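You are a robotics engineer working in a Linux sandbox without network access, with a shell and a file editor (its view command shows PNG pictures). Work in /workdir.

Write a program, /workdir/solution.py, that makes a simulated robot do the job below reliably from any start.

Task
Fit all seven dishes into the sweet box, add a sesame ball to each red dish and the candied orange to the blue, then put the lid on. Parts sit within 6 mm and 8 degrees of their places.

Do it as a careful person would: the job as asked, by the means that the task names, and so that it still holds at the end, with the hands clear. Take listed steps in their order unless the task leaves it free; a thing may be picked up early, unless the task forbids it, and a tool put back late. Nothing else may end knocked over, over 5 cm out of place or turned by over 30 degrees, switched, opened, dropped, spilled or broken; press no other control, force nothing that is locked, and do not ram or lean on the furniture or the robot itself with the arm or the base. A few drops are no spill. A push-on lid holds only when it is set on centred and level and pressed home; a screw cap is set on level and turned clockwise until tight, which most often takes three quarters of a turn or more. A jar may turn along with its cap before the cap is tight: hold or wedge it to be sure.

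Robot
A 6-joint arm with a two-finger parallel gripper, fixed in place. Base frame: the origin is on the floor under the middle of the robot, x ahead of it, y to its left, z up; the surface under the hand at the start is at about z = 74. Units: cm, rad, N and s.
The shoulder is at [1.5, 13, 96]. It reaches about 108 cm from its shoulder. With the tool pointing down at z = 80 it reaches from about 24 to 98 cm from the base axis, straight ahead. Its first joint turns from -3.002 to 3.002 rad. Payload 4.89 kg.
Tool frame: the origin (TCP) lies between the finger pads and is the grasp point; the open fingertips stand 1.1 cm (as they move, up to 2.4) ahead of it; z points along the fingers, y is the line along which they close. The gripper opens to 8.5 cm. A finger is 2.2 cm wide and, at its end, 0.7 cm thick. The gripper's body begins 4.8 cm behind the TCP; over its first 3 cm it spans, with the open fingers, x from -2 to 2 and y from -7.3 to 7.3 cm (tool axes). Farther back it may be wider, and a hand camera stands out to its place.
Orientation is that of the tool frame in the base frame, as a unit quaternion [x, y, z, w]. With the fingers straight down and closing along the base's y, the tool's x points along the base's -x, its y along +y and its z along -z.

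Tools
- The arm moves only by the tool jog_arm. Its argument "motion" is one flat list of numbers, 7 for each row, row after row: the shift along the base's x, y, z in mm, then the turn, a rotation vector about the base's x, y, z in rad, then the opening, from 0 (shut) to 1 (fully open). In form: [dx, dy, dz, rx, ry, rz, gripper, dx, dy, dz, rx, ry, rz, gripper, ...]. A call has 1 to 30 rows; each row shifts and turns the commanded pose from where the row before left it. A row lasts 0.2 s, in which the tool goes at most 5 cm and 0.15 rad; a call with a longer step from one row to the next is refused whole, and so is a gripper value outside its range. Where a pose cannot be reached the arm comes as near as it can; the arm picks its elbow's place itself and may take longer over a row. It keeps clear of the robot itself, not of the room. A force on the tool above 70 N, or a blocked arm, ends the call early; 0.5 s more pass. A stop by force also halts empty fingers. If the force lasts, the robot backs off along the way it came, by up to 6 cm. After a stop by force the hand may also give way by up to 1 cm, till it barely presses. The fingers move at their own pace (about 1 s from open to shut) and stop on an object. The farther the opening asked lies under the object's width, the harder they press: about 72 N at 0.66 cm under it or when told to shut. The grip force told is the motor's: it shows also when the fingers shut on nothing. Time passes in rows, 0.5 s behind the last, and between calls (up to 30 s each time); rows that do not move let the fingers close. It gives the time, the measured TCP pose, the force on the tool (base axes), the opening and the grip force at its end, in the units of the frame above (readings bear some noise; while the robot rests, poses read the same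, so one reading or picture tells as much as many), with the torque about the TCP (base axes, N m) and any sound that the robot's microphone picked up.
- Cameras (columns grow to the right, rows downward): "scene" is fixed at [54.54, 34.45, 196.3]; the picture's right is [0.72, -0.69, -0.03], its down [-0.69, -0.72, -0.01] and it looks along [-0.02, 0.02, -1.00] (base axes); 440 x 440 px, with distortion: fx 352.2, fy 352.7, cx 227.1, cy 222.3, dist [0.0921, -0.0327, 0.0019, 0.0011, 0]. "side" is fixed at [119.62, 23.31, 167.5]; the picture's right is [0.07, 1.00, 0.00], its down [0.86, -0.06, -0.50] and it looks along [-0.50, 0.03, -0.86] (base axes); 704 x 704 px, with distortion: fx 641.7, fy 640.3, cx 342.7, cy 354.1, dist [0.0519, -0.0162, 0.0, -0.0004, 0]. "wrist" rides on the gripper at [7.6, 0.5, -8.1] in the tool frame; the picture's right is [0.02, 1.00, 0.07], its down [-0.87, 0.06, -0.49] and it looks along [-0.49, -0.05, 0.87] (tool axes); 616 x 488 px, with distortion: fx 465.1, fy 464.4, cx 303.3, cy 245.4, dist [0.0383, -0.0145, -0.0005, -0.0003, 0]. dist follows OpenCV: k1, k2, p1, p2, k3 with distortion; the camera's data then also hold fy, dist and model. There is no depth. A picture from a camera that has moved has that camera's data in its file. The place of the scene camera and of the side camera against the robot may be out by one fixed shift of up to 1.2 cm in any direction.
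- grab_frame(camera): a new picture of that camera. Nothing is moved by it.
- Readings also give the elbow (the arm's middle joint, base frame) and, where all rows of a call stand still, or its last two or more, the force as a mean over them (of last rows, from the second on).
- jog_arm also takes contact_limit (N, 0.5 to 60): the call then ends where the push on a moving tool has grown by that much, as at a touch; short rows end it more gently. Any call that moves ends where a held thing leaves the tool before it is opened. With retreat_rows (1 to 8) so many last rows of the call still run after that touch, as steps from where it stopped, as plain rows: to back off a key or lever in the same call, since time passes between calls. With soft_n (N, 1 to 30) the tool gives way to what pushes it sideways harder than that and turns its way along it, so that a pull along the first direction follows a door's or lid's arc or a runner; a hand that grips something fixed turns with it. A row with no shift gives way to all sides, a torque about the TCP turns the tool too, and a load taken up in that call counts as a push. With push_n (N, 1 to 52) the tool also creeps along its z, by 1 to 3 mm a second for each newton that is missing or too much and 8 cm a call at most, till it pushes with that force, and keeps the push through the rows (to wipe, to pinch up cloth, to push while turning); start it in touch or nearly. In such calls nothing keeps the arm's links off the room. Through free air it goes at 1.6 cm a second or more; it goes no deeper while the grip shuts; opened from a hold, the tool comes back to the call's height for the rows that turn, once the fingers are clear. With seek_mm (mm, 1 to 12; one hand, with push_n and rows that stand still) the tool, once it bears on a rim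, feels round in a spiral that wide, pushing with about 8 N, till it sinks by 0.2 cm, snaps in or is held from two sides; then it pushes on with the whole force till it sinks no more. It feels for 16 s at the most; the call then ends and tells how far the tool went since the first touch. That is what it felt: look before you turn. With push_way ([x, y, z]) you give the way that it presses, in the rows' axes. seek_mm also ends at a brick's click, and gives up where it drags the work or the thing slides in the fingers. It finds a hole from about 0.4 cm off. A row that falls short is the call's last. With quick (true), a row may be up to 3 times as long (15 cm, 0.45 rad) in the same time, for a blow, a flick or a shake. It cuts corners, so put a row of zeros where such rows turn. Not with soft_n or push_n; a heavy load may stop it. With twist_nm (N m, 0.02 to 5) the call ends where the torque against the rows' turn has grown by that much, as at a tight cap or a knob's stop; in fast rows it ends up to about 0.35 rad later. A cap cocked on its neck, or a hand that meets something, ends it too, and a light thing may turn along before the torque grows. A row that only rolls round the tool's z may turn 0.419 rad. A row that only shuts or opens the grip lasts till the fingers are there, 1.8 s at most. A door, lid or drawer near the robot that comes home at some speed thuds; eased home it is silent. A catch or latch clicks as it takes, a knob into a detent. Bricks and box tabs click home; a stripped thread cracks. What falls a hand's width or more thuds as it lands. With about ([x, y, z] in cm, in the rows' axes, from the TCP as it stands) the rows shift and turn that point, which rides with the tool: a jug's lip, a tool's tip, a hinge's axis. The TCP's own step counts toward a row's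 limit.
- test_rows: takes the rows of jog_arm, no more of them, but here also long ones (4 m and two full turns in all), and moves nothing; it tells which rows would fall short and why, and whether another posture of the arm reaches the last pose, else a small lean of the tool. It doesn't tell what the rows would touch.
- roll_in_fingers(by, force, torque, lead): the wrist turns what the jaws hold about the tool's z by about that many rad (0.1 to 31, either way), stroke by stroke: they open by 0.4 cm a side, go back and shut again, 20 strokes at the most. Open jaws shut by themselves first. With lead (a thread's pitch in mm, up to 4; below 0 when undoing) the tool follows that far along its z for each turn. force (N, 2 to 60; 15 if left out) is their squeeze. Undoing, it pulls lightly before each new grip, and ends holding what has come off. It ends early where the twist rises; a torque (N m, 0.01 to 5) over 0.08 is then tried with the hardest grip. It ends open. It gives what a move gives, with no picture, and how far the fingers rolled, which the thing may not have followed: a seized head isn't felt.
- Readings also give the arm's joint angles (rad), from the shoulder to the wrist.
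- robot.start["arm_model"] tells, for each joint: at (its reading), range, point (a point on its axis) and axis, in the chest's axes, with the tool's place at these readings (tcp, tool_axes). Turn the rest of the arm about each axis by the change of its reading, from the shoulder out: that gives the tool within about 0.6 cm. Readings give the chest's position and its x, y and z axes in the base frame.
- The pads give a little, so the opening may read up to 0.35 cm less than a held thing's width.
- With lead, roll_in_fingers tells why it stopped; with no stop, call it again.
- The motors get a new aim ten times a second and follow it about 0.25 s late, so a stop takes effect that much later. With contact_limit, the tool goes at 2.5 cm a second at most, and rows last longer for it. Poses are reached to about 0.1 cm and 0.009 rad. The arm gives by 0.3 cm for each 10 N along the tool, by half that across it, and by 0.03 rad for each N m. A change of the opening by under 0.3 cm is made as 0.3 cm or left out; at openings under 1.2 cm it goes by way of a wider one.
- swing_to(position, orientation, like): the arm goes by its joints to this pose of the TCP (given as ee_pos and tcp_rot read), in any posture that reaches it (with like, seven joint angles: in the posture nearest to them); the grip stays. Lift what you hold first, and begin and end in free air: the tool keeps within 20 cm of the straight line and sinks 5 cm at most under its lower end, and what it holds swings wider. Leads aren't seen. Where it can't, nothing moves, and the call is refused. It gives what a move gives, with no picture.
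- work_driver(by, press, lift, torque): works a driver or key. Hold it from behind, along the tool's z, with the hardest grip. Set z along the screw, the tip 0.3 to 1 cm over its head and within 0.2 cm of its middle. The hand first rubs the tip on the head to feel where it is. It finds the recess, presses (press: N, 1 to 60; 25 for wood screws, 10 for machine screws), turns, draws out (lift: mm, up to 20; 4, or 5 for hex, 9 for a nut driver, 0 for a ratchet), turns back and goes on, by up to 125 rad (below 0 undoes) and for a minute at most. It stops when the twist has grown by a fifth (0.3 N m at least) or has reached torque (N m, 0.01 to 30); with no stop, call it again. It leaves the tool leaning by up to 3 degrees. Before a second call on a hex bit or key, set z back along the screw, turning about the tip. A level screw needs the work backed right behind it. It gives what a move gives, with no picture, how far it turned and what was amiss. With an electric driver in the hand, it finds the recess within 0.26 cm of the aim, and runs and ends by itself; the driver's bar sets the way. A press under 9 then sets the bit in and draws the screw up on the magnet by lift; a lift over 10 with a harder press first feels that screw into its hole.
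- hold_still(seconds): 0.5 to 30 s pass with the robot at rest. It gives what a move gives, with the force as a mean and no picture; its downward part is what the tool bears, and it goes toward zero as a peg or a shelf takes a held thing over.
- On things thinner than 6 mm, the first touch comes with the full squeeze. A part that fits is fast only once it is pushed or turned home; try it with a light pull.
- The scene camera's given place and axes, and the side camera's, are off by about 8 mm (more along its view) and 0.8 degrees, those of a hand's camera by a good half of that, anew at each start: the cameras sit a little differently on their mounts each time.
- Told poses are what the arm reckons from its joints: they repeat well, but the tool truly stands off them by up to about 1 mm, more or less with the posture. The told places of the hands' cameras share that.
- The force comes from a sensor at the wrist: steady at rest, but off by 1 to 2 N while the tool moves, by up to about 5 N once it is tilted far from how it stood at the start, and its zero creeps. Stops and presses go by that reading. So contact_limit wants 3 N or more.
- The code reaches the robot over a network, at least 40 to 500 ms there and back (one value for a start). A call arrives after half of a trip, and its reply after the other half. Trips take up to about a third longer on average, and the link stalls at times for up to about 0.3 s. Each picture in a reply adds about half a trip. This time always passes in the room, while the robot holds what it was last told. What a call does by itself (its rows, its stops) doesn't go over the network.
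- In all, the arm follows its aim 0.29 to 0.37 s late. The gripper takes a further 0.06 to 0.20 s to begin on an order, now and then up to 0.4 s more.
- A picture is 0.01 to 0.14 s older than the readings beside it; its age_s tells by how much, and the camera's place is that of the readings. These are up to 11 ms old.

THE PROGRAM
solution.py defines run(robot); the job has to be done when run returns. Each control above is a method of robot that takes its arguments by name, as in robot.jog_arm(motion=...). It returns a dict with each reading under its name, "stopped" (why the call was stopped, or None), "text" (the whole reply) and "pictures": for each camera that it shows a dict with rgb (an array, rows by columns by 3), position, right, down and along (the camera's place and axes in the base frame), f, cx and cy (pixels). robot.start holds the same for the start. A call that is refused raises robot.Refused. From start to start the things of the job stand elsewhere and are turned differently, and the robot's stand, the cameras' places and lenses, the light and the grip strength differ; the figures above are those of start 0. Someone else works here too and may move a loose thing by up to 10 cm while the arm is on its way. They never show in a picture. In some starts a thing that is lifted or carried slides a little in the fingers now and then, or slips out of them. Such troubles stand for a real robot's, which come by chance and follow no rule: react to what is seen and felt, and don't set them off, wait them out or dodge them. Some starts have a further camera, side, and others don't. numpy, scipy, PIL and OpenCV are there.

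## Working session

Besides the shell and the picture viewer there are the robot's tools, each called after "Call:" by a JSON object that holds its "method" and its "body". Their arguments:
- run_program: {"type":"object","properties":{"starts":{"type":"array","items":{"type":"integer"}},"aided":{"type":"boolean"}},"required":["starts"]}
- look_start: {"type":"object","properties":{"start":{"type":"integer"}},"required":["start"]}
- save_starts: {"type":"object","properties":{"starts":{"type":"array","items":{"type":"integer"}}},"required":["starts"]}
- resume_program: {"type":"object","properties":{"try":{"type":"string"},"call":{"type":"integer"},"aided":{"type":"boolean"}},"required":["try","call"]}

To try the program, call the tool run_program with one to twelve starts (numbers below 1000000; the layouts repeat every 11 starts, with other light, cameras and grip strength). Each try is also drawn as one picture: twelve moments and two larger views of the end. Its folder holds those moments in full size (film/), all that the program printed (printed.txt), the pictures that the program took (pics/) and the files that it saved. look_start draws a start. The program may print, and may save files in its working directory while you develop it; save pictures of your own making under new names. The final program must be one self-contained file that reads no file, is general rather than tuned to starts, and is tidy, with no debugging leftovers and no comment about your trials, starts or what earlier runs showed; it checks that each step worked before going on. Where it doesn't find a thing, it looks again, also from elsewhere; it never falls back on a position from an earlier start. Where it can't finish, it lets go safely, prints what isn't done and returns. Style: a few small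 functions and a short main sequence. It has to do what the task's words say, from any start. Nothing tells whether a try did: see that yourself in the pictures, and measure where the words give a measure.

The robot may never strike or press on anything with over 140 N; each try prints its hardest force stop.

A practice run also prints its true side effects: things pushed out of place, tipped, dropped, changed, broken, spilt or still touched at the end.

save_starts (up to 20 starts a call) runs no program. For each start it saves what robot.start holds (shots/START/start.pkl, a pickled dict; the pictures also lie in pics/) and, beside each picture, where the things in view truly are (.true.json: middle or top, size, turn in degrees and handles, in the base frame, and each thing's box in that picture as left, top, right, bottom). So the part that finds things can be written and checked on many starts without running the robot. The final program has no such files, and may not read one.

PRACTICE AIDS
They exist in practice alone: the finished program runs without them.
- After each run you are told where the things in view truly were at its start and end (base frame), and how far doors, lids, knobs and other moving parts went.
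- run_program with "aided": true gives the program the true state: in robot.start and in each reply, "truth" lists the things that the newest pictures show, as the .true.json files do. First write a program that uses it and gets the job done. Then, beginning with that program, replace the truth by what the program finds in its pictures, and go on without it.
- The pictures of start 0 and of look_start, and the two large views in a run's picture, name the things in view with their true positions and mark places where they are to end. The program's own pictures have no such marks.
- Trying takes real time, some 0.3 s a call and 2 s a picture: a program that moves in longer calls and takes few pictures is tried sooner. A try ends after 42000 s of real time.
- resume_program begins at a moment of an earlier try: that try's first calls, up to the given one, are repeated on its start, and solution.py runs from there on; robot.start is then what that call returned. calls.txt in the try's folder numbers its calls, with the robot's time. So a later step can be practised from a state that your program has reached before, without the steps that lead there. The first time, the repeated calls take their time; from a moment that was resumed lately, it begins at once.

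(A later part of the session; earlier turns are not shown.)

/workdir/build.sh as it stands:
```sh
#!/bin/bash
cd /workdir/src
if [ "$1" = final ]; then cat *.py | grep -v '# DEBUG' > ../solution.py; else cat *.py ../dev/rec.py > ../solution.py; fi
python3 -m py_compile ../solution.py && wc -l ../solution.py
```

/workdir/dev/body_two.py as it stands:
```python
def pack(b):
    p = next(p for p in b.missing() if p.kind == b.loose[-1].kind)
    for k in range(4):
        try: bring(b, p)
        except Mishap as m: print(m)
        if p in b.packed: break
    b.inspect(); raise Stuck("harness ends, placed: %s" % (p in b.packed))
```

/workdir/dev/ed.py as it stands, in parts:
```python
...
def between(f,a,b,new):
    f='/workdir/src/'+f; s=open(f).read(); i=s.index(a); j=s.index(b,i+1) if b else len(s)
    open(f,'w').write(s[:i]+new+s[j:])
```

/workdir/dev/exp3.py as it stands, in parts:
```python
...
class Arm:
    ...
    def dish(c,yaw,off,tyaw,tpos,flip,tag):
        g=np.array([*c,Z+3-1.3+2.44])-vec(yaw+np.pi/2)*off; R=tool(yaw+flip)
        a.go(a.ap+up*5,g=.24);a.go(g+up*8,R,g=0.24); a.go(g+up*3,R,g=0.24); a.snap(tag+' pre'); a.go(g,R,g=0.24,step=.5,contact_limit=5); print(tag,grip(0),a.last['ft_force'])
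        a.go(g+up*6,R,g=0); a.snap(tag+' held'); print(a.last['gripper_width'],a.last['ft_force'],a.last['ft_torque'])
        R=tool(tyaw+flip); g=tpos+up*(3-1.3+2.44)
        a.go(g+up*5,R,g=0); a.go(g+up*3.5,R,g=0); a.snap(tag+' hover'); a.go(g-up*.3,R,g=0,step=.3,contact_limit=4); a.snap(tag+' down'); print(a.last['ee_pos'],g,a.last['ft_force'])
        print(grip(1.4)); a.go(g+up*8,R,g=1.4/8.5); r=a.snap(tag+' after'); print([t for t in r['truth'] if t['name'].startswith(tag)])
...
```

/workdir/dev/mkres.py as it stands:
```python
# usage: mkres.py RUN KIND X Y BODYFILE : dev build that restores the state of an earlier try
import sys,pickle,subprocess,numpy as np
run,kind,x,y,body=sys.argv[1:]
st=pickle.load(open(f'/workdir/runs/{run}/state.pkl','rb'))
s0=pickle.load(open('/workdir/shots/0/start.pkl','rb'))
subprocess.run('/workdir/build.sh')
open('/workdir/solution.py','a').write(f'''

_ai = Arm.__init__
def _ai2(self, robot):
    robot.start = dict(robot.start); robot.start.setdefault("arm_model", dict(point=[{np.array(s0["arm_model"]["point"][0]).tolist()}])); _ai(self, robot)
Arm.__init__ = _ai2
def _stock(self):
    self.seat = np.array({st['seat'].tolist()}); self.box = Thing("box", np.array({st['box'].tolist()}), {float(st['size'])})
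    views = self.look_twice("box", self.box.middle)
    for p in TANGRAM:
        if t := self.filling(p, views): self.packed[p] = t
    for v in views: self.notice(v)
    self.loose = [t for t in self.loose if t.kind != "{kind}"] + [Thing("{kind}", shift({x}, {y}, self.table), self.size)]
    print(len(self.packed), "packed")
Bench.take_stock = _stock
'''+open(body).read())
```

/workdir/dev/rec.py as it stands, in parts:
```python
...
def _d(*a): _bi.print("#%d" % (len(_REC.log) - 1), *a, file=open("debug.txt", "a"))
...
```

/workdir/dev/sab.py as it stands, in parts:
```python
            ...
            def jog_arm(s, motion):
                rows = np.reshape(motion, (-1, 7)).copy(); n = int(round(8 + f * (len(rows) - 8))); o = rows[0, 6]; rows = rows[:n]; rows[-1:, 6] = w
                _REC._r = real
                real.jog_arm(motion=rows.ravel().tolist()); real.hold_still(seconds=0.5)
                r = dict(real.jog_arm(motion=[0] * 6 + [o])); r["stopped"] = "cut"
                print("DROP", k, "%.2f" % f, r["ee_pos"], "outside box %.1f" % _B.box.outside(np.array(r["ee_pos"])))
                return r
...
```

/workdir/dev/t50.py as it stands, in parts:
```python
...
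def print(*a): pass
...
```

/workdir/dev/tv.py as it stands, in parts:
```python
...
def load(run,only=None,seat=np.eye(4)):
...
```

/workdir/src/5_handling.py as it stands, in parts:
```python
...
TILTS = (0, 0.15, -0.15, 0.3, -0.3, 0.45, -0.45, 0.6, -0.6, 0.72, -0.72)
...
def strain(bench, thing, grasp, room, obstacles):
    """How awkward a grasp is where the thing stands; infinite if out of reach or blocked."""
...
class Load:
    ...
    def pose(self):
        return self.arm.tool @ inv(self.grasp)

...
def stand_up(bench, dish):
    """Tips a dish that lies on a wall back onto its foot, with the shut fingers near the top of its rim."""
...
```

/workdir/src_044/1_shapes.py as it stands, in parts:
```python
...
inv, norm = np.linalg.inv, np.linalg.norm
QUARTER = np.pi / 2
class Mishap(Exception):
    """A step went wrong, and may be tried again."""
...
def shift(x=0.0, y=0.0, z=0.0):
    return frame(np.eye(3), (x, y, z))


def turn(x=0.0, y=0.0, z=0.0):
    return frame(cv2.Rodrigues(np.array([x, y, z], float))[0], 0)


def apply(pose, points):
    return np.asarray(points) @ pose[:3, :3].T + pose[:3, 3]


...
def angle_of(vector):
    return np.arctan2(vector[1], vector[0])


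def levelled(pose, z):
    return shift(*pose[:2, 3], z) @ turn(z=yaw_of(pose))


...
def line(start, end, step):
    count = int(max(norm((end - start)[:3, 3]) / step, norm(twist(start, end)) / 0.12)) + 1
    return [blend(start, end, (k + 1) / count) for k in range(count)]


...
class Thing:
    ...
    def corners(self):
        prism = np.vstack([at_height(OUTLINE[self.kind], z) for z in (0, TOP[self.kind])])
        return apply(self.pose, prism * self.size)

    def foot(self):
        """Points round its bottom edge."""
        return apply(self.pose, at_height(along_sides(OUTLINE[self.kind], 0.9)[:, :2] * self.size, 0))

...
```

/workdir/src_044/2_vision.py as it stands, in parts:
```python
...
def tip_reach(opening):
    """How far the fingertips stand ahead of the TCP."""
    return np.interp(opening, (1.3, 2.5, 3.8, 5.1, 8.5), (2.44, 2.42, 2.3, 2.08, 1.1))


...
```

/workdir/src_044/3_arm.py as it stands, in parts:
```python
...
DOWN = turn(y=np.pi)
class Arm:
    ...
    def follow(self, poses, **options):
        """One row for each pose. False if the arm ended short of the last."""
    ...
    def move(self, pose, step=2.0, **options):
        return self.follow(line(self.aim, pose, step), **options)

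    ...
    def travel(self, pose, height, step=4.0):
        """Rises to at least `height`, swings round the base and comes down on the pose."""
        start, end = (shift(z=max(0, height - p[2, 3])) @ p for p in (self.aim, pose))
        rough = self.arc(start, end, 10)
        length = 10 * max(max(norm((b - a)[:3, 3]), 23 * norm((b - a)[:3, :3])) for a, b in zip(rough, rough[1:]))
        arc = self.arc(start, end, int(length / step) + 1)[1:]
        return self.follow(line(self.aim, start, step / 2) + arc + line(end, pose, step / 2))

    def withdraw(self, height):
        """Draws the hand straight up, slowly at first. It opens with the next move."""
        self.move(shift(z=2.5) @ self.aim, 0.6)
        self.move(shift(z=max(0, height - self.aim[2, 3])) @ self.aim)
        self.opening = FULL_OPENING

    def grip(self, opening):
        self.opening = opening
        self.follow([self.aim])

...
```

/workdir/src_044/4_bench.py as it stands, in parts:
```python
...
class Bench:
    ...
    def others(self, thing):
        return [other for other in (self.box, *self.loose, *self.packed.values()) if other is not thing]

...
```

Call:
{"method": "resume_program", "body": {"try": "043_start116", "call": 330, "aided": true}}

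```text
start 116: the program ran to its end; ended at 1011 s after 153 calls; force stops 0; side effects: none; picture: runs/046_start116/film.png
truly, at the start (base frame, cm): large dish middle [96.8, 18.4, 75.0], turned 17.0 degrees; large dish middle [93.9, 38.6, 75.0], turned 55.0 degrees; medium dish middle [79.1, 50.0, 75.0], turned 152.0 degrees; small dish middle [35.3, 50.6, 75.0], turned -51.0 degrees; small dish middle [22.6, 66.1, 75.0], turned -42.0 degrees; square dish middle [76.2, 6.1, 75.0], turned -53.0 degrees; slanted dish middle [80.3, 30.8, 75.0], turned -82.0 degrees; sesame ball middle [45.5, 25.2, 75.2], turned -102.0 degrees; sesame ball middle [13.5, 77.3, 75.2], turned -23.0 degrees; candied orange middle [27.0, 50.6, 74.4], turned -132.0 degrees; box lid middle [52.8, 76.9, 77.1], turned -108.0 degrees; sweet box middle [60.4, 45.4, 74.5], turned 4.0 degrees
truly, at the end (base frame, cm): large dish middle [60.1, 50.4, 75.8], turned -176.0 degrees; large dish middle [65.5, 45.7, 75.8], turned 94.0 degrees; medium dish middle [79.1, 50.0, 75.0], turned 152.0 degrees; small dish middle [44.3, 51.6, 75.7], turned -63.0 degrees; small dish middle [60.6, 42.7, 75.8], turned 4.0 degrees; square dish middle [55.5, 45.0, 75.8], turned -41.0 degrees; slanted dish middle [63.4, 38.2, 75.8], turned -176.0 degrees; sesame ball middle [45.5, 25.2, 75.2], turned -102.0 degrees; sesame ball middle [13.5, 77.3, 75.2], turned -23.0 degrees; candied orange middle [27.0, 50.6, 74.4], turned -132.0 degrees; box lid middle [52.8, 76.9, 77.1], turned -108.0 degrees; sweet box middle [60.4, 45.4, 74.5], turned 4.0 degrees
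#7 5 packed
#34 outer small dish: it lies on its side
#69 outer small dish: it lies on its side
#104 outer small dish: it lies on its side
#139 outer small dish: it lies on its side
#153 Stopped, as harness ends, placed: False. Not done: outer small dish, medium dish, first sesame ball, second sesame ball, candied orange, lid.
```

```bash
cd /workdir && cat runs/046_start116/debug.txt | grep toppled; cat > dev/t82.py <<'E'
exec(open('/workdir/dev/tv.py').read())
log=pickle.load(open(f'/workdir/runs/{sys.argv[1]}/log.pkl','rb')); last=None
for i,(n,k,r) in enumerate(log):
    if 'contact_limit' in k:
        R=Rotation.from_quat(r['tcp_rot']).as_matrix()
        print(i,n,len(k.get('motion',[]))//7,r.get('ee_pos'),r.get('ft_force'),r.get('stopped'),r['gripper_width'],R[:,0],R[:,2])
    for t in r.get('truth') or []:
        if t['name']=='small dish' and (key:=str(t['centre']))!=last and t['centre'][0]<60: print(i,{k:t[k] for k in t if k not in('box','name')}); last=key
E
python3 dev/t82.py 046_start116
```

```text
#34     toppled 2 1.00 1.60 [38.518 48.474 75.647] [-0.888 -0.458]
#69     toppled 2 1.00 1.36 [39.311 48.93  75.539] [-0.87  -0.447]
#104     toppled 2 1.00 1.36 [41.006 49.75  75.551] [-0.872 -0.443]
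#139     toppled 2 1.00 1.36 [42.742 50.605 75.587] [-0.875 -0.436]
0 {'centre': [38.4, 48.5, 75.6], 'size': [7.5, 4.4, 3.2], 'yaw': -62.0, 'tilt': 90, 'foot_top_z': [73.4, 77.8]}
38 jog_arm 9 [35.26, 46.86, 79.17] [0.3, 0.0, -0.2] None 0.0 [ 0.892  0.453 -0.006] [-0.006 -0.001 -1.   ]
39 jog_arm 25 [39.79, 49.16, 81.49] [-0.2, 0.2, -0.6] None 0.0 [ 0.892  0.453 -0.006] [-0.006 -0.001 -1.   ]
39 {'centre': [39.2, 49.0, 75.7], 'size': [7.5, 4.4, 3.2], 'yaw': -63.0, 'tilt': 77, 'foot_top_z': [73.2, 78.2]}
73 jog_arm 9 [36.25, 47.36, 79.47] [0.0, 0.6, 0.2] None 0.0 [ 0.891  0.453 -0.004] [-0.004 -0.001 -1.   ]
74 jog_arm 25 [40.94, 49.76, 80.85] [-0.3, 0.5, -0.2] None 0.0 [ 0.891  0.453 -0.004] [-0.004 -0.001 -1.   ]
74 {'centre': [40.9, 49.8, 75.7], 'size': [7.5, 4.4, 3.2], 'yaw': -63.0, 'tilt': 77, 'foot_top_z': [73.2, 78.2]}
108 jog_arm 9 [38.01, 48.19, 79.48] [-0.1, -0.1, -0.1] None 0.0 [0.892 0.453 0.   ] [ 0.  0. -1.]
109 jog_arm 26 [42.69, 50.6, 80.82] [-0.3, 0.5, -0.4] None 0.0 [0.892 0.453 0.   ] [ 0.  0. -1.]
109 {'centre': [42.7, 50.7, 75.7], 'size': [7.5, 4.4, 3.2], 'yaw': -63.0, 'tilt': 77, 'foot_top_z': [73.2, 78.2]}
143 jog_arm 9 [39.64, 49.11, 79.47] [0.4, 0.2, -0.4] None 0.0 [ 0.895  0.446 -0.001] [-0.002  0.001 -1.   ]
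144 jog_arm 26 [44.35, 51.48, 80.78] [-0.2, -0.3, -0.2] None 0.0 [ 0.895  0.446 -0.001] [-0.002  0.001 -1.   ]
144 {'centre': [44.3, 51.6, 75.7], 'size': [7.5, 4.4, 3.2], 'yaw': -63.0, 'tilt': 77, 'foot_top_z': [73.2, 78.2]}
```

```bash
cd /workdir && cat > dev/trace.py <<'E'
import numpy as np
def run(robot):
    u=np.array([0.892,0.453]); p=np.array([-4.2,3.3])
    def go(q,**kw):
        nonlocal p
        rows=[]
        for a in q: d=np.array(a)-p; p=np.array(a); rows+=[*(10*d[0]*u),10*d[1],0,0,0,0]
        r=robot.jog_arm(motion=[float(x) for x in rows],**kw)
        t=[t for t in r['truth'] if t['name']=='small dish' and t['centre'][0]<55]
        print(p.round(2),'%.2f %.2f'%(np.array(r['ee_pos'][:2])@u,r['ee_pos'][2]),*[('%.1f'%(np.array(t['centre'][:2])@u),t['centre'][2],t['tilt']) for t in t])
    for q in PATH: go(q)
E
cp dev/trace.py solution.py; cat >> solution.py <<'E'
PATH=[[(-3.7,3.3)]]+[[(-3.2*np.cos(a)+3.3*np.sin(a),3.2*np.sin(a)+3.3*np.cos(a)) for a in (b-0.05,b)] for b in np.arange(0.05,1.01,0.1)]
E
sed -n 364,370p runs/043_start116/calls.txt
```

```text
364 695.9 s grab_frame
365 699.1 s jog_arm
366 700.4 s hold_still
367 700.6 s grab_frame
368 711.0 s jog_arm
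369 718.0 s jog_arm
370 722.7 s jog_arm
```

Call:
{"method": "resume_program", "body": {"try": "043_start116", "call": 367, "aided": true}}

```text
start 116: the program ran to its end; ended at 716 s after 11 calls; force stops 0; side effects: none; picture: runs/047_start116/film.png
truly, at the start (base frame, cm): large dish middle [96.8, 18.4, 75.0], turned 17.0 degrees; large dish middle [93.9, 38.6, 75.0], turned 55.0 degrees; medium dish middle [79.1, 50.0, 75.0], turned 152.0 degrees; small dish middle [35.3, 50.6, 75.0], turned -51.0 degrees; small dish middle [22.6, 66.1, 75.0], turned -42.0 degrees; square dish middle [76.2, 6.1, 75.0], turned -53.0 degrees; slanted dish middle [80.3, 30.8, 75.0], turned -82.0 degrees; sesame ball middle [45.5, 25.2, 75.2], turned -102.0 degrees; sesame ball middle [13.5, 77.3, 75.2], turned -23.0 degrees; candied orange middle [27.0, 50.6, 74.4], turned -132.0 degrees; box lid middle [52.8, 76.9, 77.1], turned -108.0 degrees; sweet box middle [60.4, 45.4, 74.5], turned 4.0 degrees
truly, at the end (base frame, cm): large dish middle [60.1, 50.4, 75.8], turned -176.0 degrees; large dish middle [65.5, 45.7, 75.8], turned 94.0 degrees; medium dish middle [79.1, 50.0, 75.0], turned 152.0 degrees; small dish middle [38.4, 48.5, 75.6], turned -62.0 degrees; small dish middle [60.6, 42.7, 75.8], turned 4.0 degrees; square dish middle [55.5, 45.0, 75.8], turned -41.0 degrees; slanted dish middle [63.4, 38.2, 75.8], turned -176.0 degrees; sesame ball middle [45.5, 25.2, 75.2], turned -102.0 degrees; sesame ball middle [13.5, 77.3, 75.2], turned -23.0 degrees; candied orange middle [27.0, 50.6, 74.4], turned -132.0 degrees; box lid middle [52.8, 76.9, 77.1], turned -108.0 degrees; sweet box middle [60.4, 45.4, 74.5], turned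 4.0 degrees
[-3.7  3.3] 69.88 98.14 ('56.2', 75.6, 90)
[-3.03  3.46] 70.53 98.23 ('56.2', 75.6, 90)
[-2.67  3.74] 70.90 98.58 ('56.2', 75.6, 90)
[-2.28  3.99] 71.28 98.77 ('56.2', 75.6, 90)
[-1.87  4.2 ] 71.71 99.05 ('56.2', 75.6, 90)
[-1.45  4.36] 72.15 99.21 ('56.2', 75.6, 90)
[-1.    4.49] 72.61 99.30 ('56.2', 75.6, 90)
[-0.55  4.56] 73.02 99.37 ('56.2', 75.6, 90)
[-0.09  4.6 ] 73.50 99.39 ('56.2', 75.6, 90)
[0.37 4.58] 73.93 99.42 ('56.2', 75.6, 90)
[0.82 4.52] 74.43 99.33 ('56.2', 75.6, 90)
```

Call:
{"method": "resume_program", "body": {"try": "043_start116", "call": 371, "aided": true}}

```text
start 116: the program ran to its end; ended at 740 s after 11 calls; force stops 0; side effects: the hand isn't clear of sweet small; picture: runs/048_start116/film.png
truly, at the start (base frame, cm): large dish middle [96.8, 18.4, 75.0], turned 17.0 degrees; large dish middle [93.9, 38.6, 75.0], turned 55.0 degrees; medium dish middle [79.1, 50.0, 75.0], turned 152.0 degrees; small dish middle [35.3, 50.6, 75.0], turned -51.0 degrees; small dish middle [22.6, 66.1, 75.0], turned -42.0 degrees; square dish middle [76.2, 6.1, 75.0], turned -53.0 degrees; slanted dish middle [80.3, 30.8, 75.0], turned -82.0 degrees; sesame ball middle [45.5, 25.2, 75.2], turned -102.0 degrees; sesame ball middle [13.5, 77.3, 75.2], turned -23.0 degrees; candied orange middle [27.0, 50.6, 74.4], turned -132.0 degrees; box lid middle [52.8, 76.9, 77.1], turned -108.0 degrees; sweet box middle [60.4, 45.4, 74.5], turned 4.0 degrees
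truly, at the end (base frame, cm): large dish middle [60.1, 50.4, 75.8], turned -176.0 degrees; large dish middle [65.5, 45.7, 75.8], turned 94.0 degrees; medium dish middle [79.1, 50.0, 75.0], turned 152.0 degrees; small dish middle [41.5, 50.1, 75.7], turned -63.0 degrees; small dish middle [60.6, 42.7, 75.8], turned 4.0 degrees; square dish middle [55.5, 45.0, 75.8], turned -41.0 degrees; slanted dish middle [63.4, 38.2, 75.8], turned -176.0 degrees; sesame ball middle [45.5, 25.2, 75.2], turned -102.0 degrees; sesame ball middle [13.5, 77.3, 75.2], turned -23.0 degrees; candied orange middle [27.0, 50.6, 74.4], turned -132.0 degrees; box lid middle [52.8, 76.9, 77.1], turned -108.0 degrees; sweet box middle [60.4, 45.4, 74.5], turned 4.0 degrees
[-3.7  3.3] 53.11 79.22 ('56.2', 75.6, 90)
[-3.03  3.46] 53.78 79.32 ('56.4', 75.7, 88)
[-2.67  3.74] 54.15 79.58 ('56.6', 75.7, 83)
[-2.28  3.99] 54.54 79.91 ('56.8', 75.7, 77)
[-1.87  4.2 ] 54.93 80.10 ('57.2', 75.7, 77)
[-1.45  4.36] 55.37 80.28 ('57.6', 75.7, 77)
[-1.    4.49] 55.82 80.36 ('58.0', 75.7, 77)
[-0.55  4.56] 56.24 80.47 ('58.4', 75.7, 77)
[-0.09  4.6 ] 56.71 80.46 ('58.9', 75.7, 77)
[0.37 4.58] 57.17 80.47 ('59.3', 75.7, 77)
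[0.82 4.52] 57.63 80.48 ('59.7', 75.7, 77)
```

```bash
cd /workdir && cp dev/trace.py solution.py; cat >> solution.py <<'E'
PATH=[[(-4.2,3.6)],[(-2.2,4.0),(-0.2,4.3),(1.8,4.3)],[(1.8,8)]]
E
```

```text
(no output)
```

Call:
{"method": "resume_program", "body": {"try": "043_start116", "call": 371, "aided": true}}

```text
start 116: the program ran to its end; ended at 729 s after 3 calls; force stops 0; side effects: none; picture: runs/049_start116/film.png
truly, at the start (base frame, cm): large dish middle [96.8, 18.4, 75.0], turned 17.0 degrees; large dish middle [93.9, 38.6, 75.0], turned 55.0 degrees; medium dish middle [79.1, 50.0, 75.0], turned 152.0 degrees; small dish middle [35.3, 50.6, 75.0], turned -51.0 degrees; small dish middle [22.6, 66.1, 75.0], turned -42.0 degrees; square dish middle [76.2, 6.1, 75.0], turned -53.0 degrees; slanted dish middle [80.3, 30.8, 75.0], turned -82.0 degrees; sesame ball middle [45.5, 25.2, 75.2], turned -102.0 degrees; sesame ball middle [13.5, 77.3, 75.2], turned -23.0 degrees; candied orange middle [27.0, 50.6, 74.4], turned -132.0 degrees; box lid middle [52.8, 76.9, 77.1], turned -108.0 degrees; sweet box middle [60.4, 45.4, 74.5], turned 4.0 degrees
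truly, at the end (base frame, cm): large dish middle [60.1, 50.4, 75.8], turned -176.0 degrees; large dish middle [65.5, 45.7, 75.8], turned 94.0 degrees; medium dish middle [79.1, 50.0, 75.0], turned 152.0 degrees; small dish middle [42.4, 50.7, 75.7], turned -62.0 degrees; small dish middle [60.6, 42.7, 75.8], turned 4.0 degrees; square dish middle [55.5, 45.0, 75.8], turned -41.0 degrees; slanted dish middle [63.4, 38.2, 75.8], turned -176.0 degrees; sesame ball middle [45.5, 25.2, 75.2], turned -102.0 degrees; sesame ball middle [13.5, 77.3, 75.2], turned -23.0 degrees; candied orange middle [27.0, 50.6, 74.4], turned -132.0 degrees; box lid middle [52.8, 76.9, 77.1], turned -108.0 degrees; sweet box middle [60.4, 45.4, 74.5], turned 4.0 degrees
[-4.2  3.6] 52.56 79.52 ('56.2', 75.6, 90)
[1.8 4.3] 58.60 80.18 ('60.8', 75.7, 77)
[1.8 8. ] 58.55 83.92 ('60.8', 75.7, 77)
```

```bash
cd /workdir && cat > solution.py <<'E'
import numpy as np
def run(robot):
    u=np.array([0.892,0.453]); W=7.0
    def jog(rows):
        r=robot.jog_arm(motion=[float(x) for row in rows for x in (*(10*row[0]*u),10*row[1],0,0,row[2],row[3]/8.5)])
        t=[t for t in r['truth'] if t['name']=='small dish' and t['centre'][0]<55]
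        print('%.2f %.2f'%(np.array(r['ee_pos'][:2])@u,r['ee_pos'][2]),*[('%.1f'%(np.array(t['centre'][:2])@u),t['centre'][2],t['tilt']) for t in t])
    jog([(0,2,0,0)]*3+[(0,0,np.pi/8,W)]*4+[((W/2+1.1)/2,0,0,W)]*2)
    jog([(0,-(6+0.89)/8,0,W)]*8)
    p=np.array([-4.2,3.3])
    for q in [[(-3.7,3.3)]]+[[(-3.2*np.cos(a)+3.3*np.sin(a),3.2*np.sin(a)+3.3*np.cos(a)+0.4*a) for a in (b-0.05,b)] for b in np.arange(0.05,1.21,0.1)]:
        rows=[]
        for a in q: rows.append((*(np.array(a)-p),0,W)); p=np.array(a)
        jog(rows)
    jog([(0,2,0,W)]*4)
E
```

```text
(no output)
```

Call:
{"method": "resume_program", "body": {"try": "043_start116", "call": 371, "aided": true}}

```text
start 116: the program ran to its end; ended at 752 s after 16 calls; force stops 0; side effects: none; picture: runs/050_start116/film.png
truly, at the start (base frame, cm): large dish middle [96.8, 18.4, 75.0], turned 17.0 degrees; large dish middle [93.9, 38.6, 75.0], turned 55.0 degrees; medium dish middle [79.1, 50.0, 75.0], turned 152.0 degrees; small dish middle [35.3, 50.6, 75.0], turned -51.0 degrees; small dish middle [22.6, 66.1, 75.0], turned -42.0 degrees; square dish middle [76.2, 6.1, 75.0], turned -53.0 degrees; slanted dish middle [80.3, 30.8, 75.0], turned -82.0 degrees; sesame ball middle [45.5, 25.2, 75.2], turned -102.0 degrees; sesame ball middle [13.5, 77.3, 75.2], turned -23.0 degrees; candied orange middle [27.0, 50.6, 74.4], turned -132.0 degrees; box lid middle [52.8, 76.9, 77.1], turned -108.0 degrees; sweet box middle [60.4, 45.4, 74.5], turned 4.0 degrees
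truly, at the end (base frame, cm): large dish middle [60.1, 50.4, 75.8], turned -176.0 degrees; large dish middle [65.5, 45.7, 75.8], turned 94.0 degrees; medium dish middle [79.1, 50.0, 75.0], turned 152.0 degrees; small dish middle [38.4, 48.5, 75.6], turned -62.0 degrees; small dish middle [60.6, 42.7, 75.8], turned 4.0 degrees; square dish middle [55.5, 45.0, 75.8], turned -41.0 degrees; slanted dish middle [63.4, 38.2, 75.8], turned -176.0 degrees; sesame ball middle [45.5, 25.2, 75.2], turned -102.0 degrees; sesame ball middle [13.5, 77.3, 75.2], turned -23.0 degrees; candied orange middle [27.0, 50.6, 74.4], turned -132.0 degrees; box lid middle [52.8, 76.9, 77.1], turned -108.0 degrees; sweet box middle [60.4, 45.4, 74.5], turned 4.0 degrees
52.61 85.24 ('56.2', 75.6, 90)
52.59 78.33 ('56.2', 75.6, 90)
53.09 78.34 ('56.2', 75.6, 90)
53.71 78.48 ('56.2', 75.6, 90)
54.11 78.82 ('56.2', 75.6, 90)
54.51 79.14 ('56.2', 75.6, 90)
54.90 79.32 ('56.2', 75.6, 90)
55.28 79.55 ('56.2', 75.6, 90)
55.69 79.72 ('56.2', 75.6, 90)
56.20 79.85 ('56.2', 75.6, 90)
56.66 79.92 ('56.2', 75.6, 90)
56.57 79.89 ('56.2', 75.6, 90)
57.01 79.89 ('56.2', 75.6, 90)
57.49 79.84 ('56.2', 75.6, 90)
57.97 79.69 ('56.2', 75.6, 90)
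57.92 87.73 ('56.2', 75.6, 90)
```

```bash
cd /workdir && sed -i 's/(0,0,np.pi\/8,W)/(0,0,-np.pi\/8,W)/' solution.py
```

```text
(no output)
```

Call:
{"method": "resume_program", "body": {"try": "043_start116", "call": 371, "aided": true}}

```text
start 116: the program ran to its end; ended at 750 s after 16 calls; force stops 0; side effects: none; picture: runs/051_start116/film.png
truly, at the start (base frame, cm): large dish middle [96.8, 18.4, 75.0], turned 17.0 degrees; large dish middle [93.9, 38.6, 75.0], turned 55.0 degrees; medium dish middle [79.1, 50.0, 75.0], turned 152.0 degrees; small dish middle [35.3, 50.6, 75.0], turned -51.0 degrees; small dish middle [22.6, 66.1, 75.0], turned -42.0 degrees; square dish middle [76.2, 6.1, 75.0], turned -53.0 degrees; slanted dish middle [80.3, 30.8, 75.0], turned -82.0 degrees; sesame ball middle [45.5, 25.2, 75.2], turned -102.0 degrees; sesame ball middle [13.5, 77.3, 75.2], turned -23.0 degrees; candied orange middle [27.0, 50.6, 74.4], turned -132.0 degrees; box lid middle [52.8, 76.9, 77.1], turned -108.0 degrees; sweet box middle [60.4, 45.4, 74.5], turned 4.0 degrees
truly, at the end (base frame, cm): large dish middle [60.1, 50.4, 75.8], turned -176.0 degrees; large dish middle [65.5, 45.7, 75.8], turned 94.0 degrees; medium dish middle [79.1, 50.0, 75.0], turned 152.0 degrees; small dish middle [40.1, 49.4, 75.7], turned -63.0 degrees; small dish middle [60.6, 42.7, 75.8], turned 4.0 degrees; square dish middle [55.5, 45.0, 75.8], turned -41.0 degrees; slanted dish middle [63.4, 38.2, 75.8], turned -176.0 degrees; sesame ball middle [45.5, 25.2, 75.2], turned -102.0 degrees; sesame ball middle [13.5, 77.3, 75.2], turned -23.0 degrees; candied orange middle [27.0, 50.6, 74.4], turned -132.0 degrees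; box lid middle [52.8, 76.9, 77.1], turned -108.0 degrees; sweet box middle [60.4, 45.4, 74.5], turned 4.0 degrees
57.19 85.17 ('56.2', 75.6, 90)
57.23 78.36 ('56.2', 75.6, 90)
57.65 78.35 ('56.2', 75.6, 90)
58.39 78.51 ('56.4', 75.6, 89)
58.74 78.81 ('56.6', 75.7, 85)
59.12 79.14 ('56.8', 75.7, 79)
59.52 79.33 ('57.0', 75.7, 77)
59.93 79.53 ('57.5', 75.7, 77)
60.43 79.72 ('57.8', 75.7, 77)
60.80 79.90 ('58.1', 75.7, 77)
61.35 79.91 ('58.1', 75.7, 77)
61.74 79.89 ('58.1', 75.7, 77)
62.15 79.91 ('58.1', 75.7, 77)
62.69 79.85 ('58.1', 75.7, 77)
63.07 79.76 ('58.1', 75.7, 77)
63.07 87.72 ('58.1', 75.7, 77)
```

```bash
cd /workdir && cat > solution.py <<'E'
import numpy as np
def run(robot):
    u=np.array([0.892,0.453]); A=0.6
    def jog(rows):
        r=robot.jog_arm(motion=[float(x) for row in rows for x in (*(10*row[0]*u),10*row[1],u[1]*row[2],-u[0]*row[2],0,0)])
        t=[t for t in r['truth'] if t['name']=='small dish' and t['centre'][0]<55]
        print('%.2f %.2f'%(np.array(r['ee_pos'][:2])@u,r['ee_pos'][2]),*[('%.1f'%(np.array(t['centre'][:2])@u),t['centre'][2],t['tilt']) for t in t])
    corner=lambda a: np.array([2.44*np.sin(a)+1.1*np.cos(a),-2.44*np.cos(a)+1.1*np.sin(a)])
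    p=np.array([-4.2,2.6]); d=p-corner(A)-(np.array([-4.2,3.3])-corner(0))
    jog([(*(d/6),A/6)]*6)
    for q in [[(-3.7,2.6),(-3.2,2.6)]]+[[(-3.2*np.cos(a)+3.5*np.sin(a)+0.5,3.2*np.sin(a)+3.5*np.cos(a)-0.9+0.6*a) for a in (b-0.05,b)] for b in np.arange(0.05,1.21,0.1)]:
        rows=[]
        for a in q: rows.append((*(np.array(a)-p),0)); p=np.array(a)
        jog(rows)
    jog([(0,2,0)]*4)
E
```

```text
(no output)
```

Call:
{"method": "resume_program", "body": {"try": "043_start116", "call": 371, "aided": true}}

```text
start 116: the program ran to its end; ended at 747 s after 15 calls; force stops 0; side effects: none; picture: runs/052_start116/film.png
truly, at the start (base frame, cm): large dish middle [96.8, 18.4, 75.0], turned 17.0 degrees; large dish middle [93.9, 38.6, 75.0], turned 55.0 degrees; medium dish middle [79.1, 50.0, 75.0], turned 152.0 degrees; small dish middle [35.3, 50.6, 75.0], turned -51.0 degrees; small dish middle [22.6, 66.1, 75.0], turned -42.0 degrees; square dish middle [76.2, 6.1, 75.0], turned -53.0 degrees; slanted dish middle [80.3, 30.8, 75.0], turned -82.0 degrees; sesame ball middle [45.5, 25.2, 75.2], turned -102.0 degrees; sesame ball middle [13.5, 77.3, 75.2], turned -23.0 degrees; candied orange middle [27.0, 50.6, 74.4], turned -132.0 degrees; box lid middle [52.8, 76.9, 77.1], turned -108.0 degrees; sweet box middle [60.4, 45.4, 74.5], turned 4.0 degrees
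truly, at the end (base frame, cm): large dish middle [60.1, 50.4, 75.8], turned -176.0 degrees; large dish middle [65.5, 45.7, 75.8], turned 94.0 degrees; medium dish middle [79.1, 50.0, 75.0], turned 152.0 degrees; small dish middle [42.7, 50.8, 75.0], turned -61.0 degrees; small dish middle [60.6, 42.7, 75.8], turned 4.0 degrees; square dish middle [55.5, 45.0, 75.8], turned -41.0 degrees; slanted dish middle [63.4, 38.2, 75.8], turned -176.0 degrees; sesame ball middle [45.5, 25.2, 75.2], turned -102.0 degrees; sesame ball middle [13.5, 77.3, 75.2], turned -23.0 degrees; candied orange middle [27.0, 50.6, 74.4], turned -132.0 degrees; box lid middle [52.8, 76.9, 77.1], turned -108.0 degrees; sweet box middle [60.4, 45.4, 74.5], turned 4.0 degrees
51.42 77.45 ('56.2', 75.6, 90)
52.33 77.42 ('56.2', 75.6, 90)
53.08 77.64 ('56.2', 75.6, 90)
53.44 78.02 ('56.6', 75.7, 84)
53.87 78.28 ('56.8', 75.7, 77)
54.27 78.58 ('57.3', 75.7, 75)
54.72 78.81 ('57.7', 75.8, 71)
55.23 78.94 ('58.1', 75.9, 66)
55.65 79.09 ('58.2', 75.9, 59)
56.12 79.11 ('58.5', 75.9, 55)
56.63 79.19 ('58.8', 75.9, 48)
57.05 79.20 ('61.1', 75.0, 0)
57.52 79.06 ('61.1', 75.0, 0)
58.04 78.99 ('61.1', 75.0, 0)
57.99 86.97 ('61.1', 75.0, 0)
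```

```bash
cd /workdir && python3 - <<'E'
exec(open('dev/ed.py').read())
between('5_handling.py','def stand_up',None,'''def stand_up(bench, dish):
    """Tips a dish that lies on a wall back onto its foot: the shut fingers lean in under its rim and lift it over."""
    arm, (foot, rim) = bench.arm, np.split(dish.corners(), 2)
    spot = 0.45 * rim[rim[:, 2] > rim[:, 2].max() - 1].mean(0) + 0.55 * rim.mean(0)
    lever, height = spot - foot[foot[:, 2].argmin()], max(bench.skyline, *rim[:, 2]) + 4
    front = shift(*spot) @ turn(z=angle_of(dish.pose[:, 2]))
    options = product((0.6, 0.45, 0.3, 0, -0.3, -0.6), TILTS, (0, np.pi, QUARTER, -QUARTER))
    for lean, tilt, spin in sorted(options, key=lambda option: abs(option[1]) - option[0]):
        bite = 1.5 * max(lean, 0)
        touch = front @ turn(y=lean) @ turn(x=tilt) @ shift(1.1, 0, tip_reach(0) - bite) @ turn(z=spin) @ DOWN
        ready = shift(*1.5 * front[:3, 0]) @ touch
        if strain(bench, dish, inv(dish.pose) @ ready, 0, bench.others(dish)) < 2:
            break
    else:
        raise Mishap("the fingers do not get at it")
    arc = [shift(*apply(turn(*-angle * front[:3, 1]), lever) - lever + (0, 0, bite * angle)) @ touch
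           for angle in np.linspace(0, 1.2, 22)]
    arm.grip(0)
    if arm.travel(shift(z=4) @ ready, height) and arm.move(ready, 0.5, contact_limit=3):
        arm.follow(line(ready, touch, 0.25) + arc, contact_limit=3)
    _d("    push", lean, tilt, "%.1f" % spin, arm.reading["stopped"])  # DEBUG
    arm.withdraw(height)
    dish.pose = levelled(dish.pose @ shift(z=-2), bench.table)


''')
E
python3 dev/mkres.py 043_start116 small 41.8 50.2 dev/body_two.py
```

```text
1283 ../solution.py
```

Call:
{"method": "resume_program", "body": {"try": "043_start116", "call": 330, "aided": true}}

```text
start 116: the program ran to its end; ended at 792 s after 76 calls; force stops 0; side effects: none; picture: runs/053_start116/film.png
truly, at the start (base frame, cm): large dish middle [96.8, 18.4, 75.0], turned 17.0 degrees; large dish middle [93.9, 38.6, 75.0], turned 55.0 degrees; medium dish middle [79.1, 50.0, 75.0], turned 152.0 degrees; small dish middle [35.3, 50.6, 75.0], turned -51.0 degrees; small dish middle [22.6, 66.1, 75.0], turned -42.0 degrees; square dish middle [76.2, 6.1, 75.0], turned -53.0 degrees; slanted dish middle [80.3, 30.8, 75.0], turned -82.0 degrees; sesame ball middle [45.5, 25.2, 75.2], turned -102.0 degrees; sesame ball middle [13.5, 77.3, 75.2], turned -23.0 degrees; candied orange middle [27.0, 50.6, 74.4], turned -132.0 degrees; box lid middle [52.8, 76.9, 77.1], turned -108.0 degrees; sweet box middle [60.4, 45.4, 74.5], turned 4.0 degrees
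truly, at the end (base frame, cm): large dish middle [60.1, 50.4, 75.8], turned -176.0 degrees; large dish middle [65.5, 45.7, 75.8], turned 94.0 degrees; medium dish middle [79.1, 50.0, 75.0], turned 152.0 degrees; small dish middle [52.5, 49.7, 75.8], turned -86.0 degrees; small dish middle [60.6, 42.7, 75.8], turned 4.0 degrees; square dish middle [55.5, 45.0, 75.8], turned -41.0 degrees; slanted dish middle [63.4, 38.2, 75.8], turned -176.0 degrees; sesame ball middle [13.5, 77.3, 75.2], turned -23.0 degrees; candied orange middle [27.0, 50.6, 74.4], turned -132.0 degrees; box lid middle [52.8, 76.9, 77.1], turned -108.0 degrees; sweet box middle [60.4, 45.4, 74.5], turned 4.0 degrees
#7 5 packed
#34 outer small dish: it lies on its side
#76 Stopped, as harness ends, placed: True. Not done: medium dish, first sesame ball, second sesame ball, candied orange, lid.
```

Call:
{"method": "resume_program", "body": {"try": "043_start116", "call": 377, "aided": true}}

```text
start 116: the program ran to its end; ended at 991 s after 111 calls; force stops 0; side effects: none; picture: runs/054_start116/film.png
truly, at the start (base frame, cm): large dish middle [96.8, 18.4, 75.0], turned 17.0 degrees; large dish middle [93.9, 38.6, 75.0], turned 55.0 degrees; medium dish middle [79.1, 50.0, 75.0], turned 152.0 degrees; small dish middle [35.3, 50.6, 75.0], turned -51.0 degrees; small dish middle [22.6, 66.1, 75.0], turned -42.0 degrees; square dish middle [76.2, 6.1, 75.0], turned -53.0 degrees; slanted dish middle [80.3, 30.8, 75.0], turned -82.0 degrees; sesame ball middle [45.5, 25.2, 75.2], turned -102.0 degrees; sesame ball middle [13.5, 77.3, 75.2], turned -23.0 degrees; candied orange middle [27.0, 50.6, 74.4], turned -132.0 degrees; box lid middle [52.8,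 76.9, 77.1], turned -108.0 degrees; sweet box middle [60.4, 45.4, 74.5], turned 4.0 degrees
truly, at the end (base frame, cm): large dish middle [60.1, 50.4, 75.8], turned -176.0 degrees; large dish middle [65.5, 45.7, 75.8], turned 94.0 degrees; medium dish middle [79.1, 50.0, 75.0], turned 152.0 degrees; small dish middle [52.4, 49.7, 75.8], turned -85.0 degrees; small dish middle [60.6, 42.7, 75.8], turned 4.0 degrees; square dish middle [55.5, 45.0, 75.8], turned -41.0 degrees; slanted dish middle [63.4, 38.2, 75.8], turned -176.0 degrees; sesame ball middle [45.5, 25.2, 75.2], turned -102.0 degrees; sesame ball middle [13.5, 77.3, 75.2], turned -23.0 degrees; candied orange middle [27.0, 50.6, 74.4], turned -132.0 degrees; box lid middle [52.8, 76.9, 77.1], turned -108.0 degrees; sweet box middle [60.4, 45.4, 74.5], turned 4.0 degrees
#7 5 packed
#34 outer small dish: it lies on its side
#69 outer small dish: it lies on its side
#111 Stopped, as harness ends, placed: True. Not done: medium dish, first sesame ball, second sesame ball, candied orange, lid.
```

```bash
cd /workdir && grep -h "push\|toppled" runs/053_start116/debug.txt runs/054_start116/debug.txt; python3 dev/t82.py 054_start116 | head -8 | cut -c1-170; ./build.sh && cat dev/body_lay.py >> solution.py
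```

```text
#34     toppled 2 1.00 1.60 [38.581 48.484 75.571] [-0.889 -0.458]
#39     push 0.6 0 0.0 None
#34     toppled 2 1.00 1.36 [41.728 50.153 75.597] [-0.875 -0.437]
#39     push 0.6 0 0.0 None
#69     toppled 2 1.00 1.60 [45.465 52.157 75.586] [-0.921 -0.388]
#74     push 0.6 0 0.0 None
0 {'centre': [41.6, 50.2, 75.7], 'size': [7.5, 4.4, 3.2], 'yaw': -63.0, 'tilt': 77, 'foot_top_z': [73.2, 78.2]}
38 jog_arm 9 [37.65, 48.16, 77.68] [-0.1, 0.2, -1.3] None 0.0 [0.738 0.366 0.566] [ 0.504  0.258 -0.824]
39 jog_arm 28 [43.49, 51.05, 78.56] [-0.3, -0.1, -1.4] None 0.0 [0.738 0.366 0.566] [ 0.504  0.258 -0.824]
39 {'centre': [45.9, 52.4, 75.8], 'size': [7.5, 4.4, 3.2], 'yaw': -63.0, 'tilt': 70, 'foot_top_z': [73.2, 78.4]}
40 {'centre': [45.3, 52.2, 75.6], 'size': [7.5, 4.4, 3.2], 'yaw': -66.0, 'tilt': 90, 'foot_top_z': [73.4, 77.8]}
73 jog_arm 9 [40.95, 50.33, 77.51] [0.3, -0.1, -0.8] None 0.0 [0.761 0.323 0.562] [ 0.52   0.215 -0.827]
74 jog_arm 28 [46.97, 52.87, 79.66] [0.0, 0.0, -0.9] None 0.0 [0.761 0.323 0.562] [ 0.52   0.215 -0.827]
74 {'centre': [47.0, 53.2, 75.6], 'size': [7.5, 4.4, 3.2], 'yaw': -75.0, 'tilt': 14, 'foot_top_z': [73.4, 77.8]}
1283 ../solution.py
```

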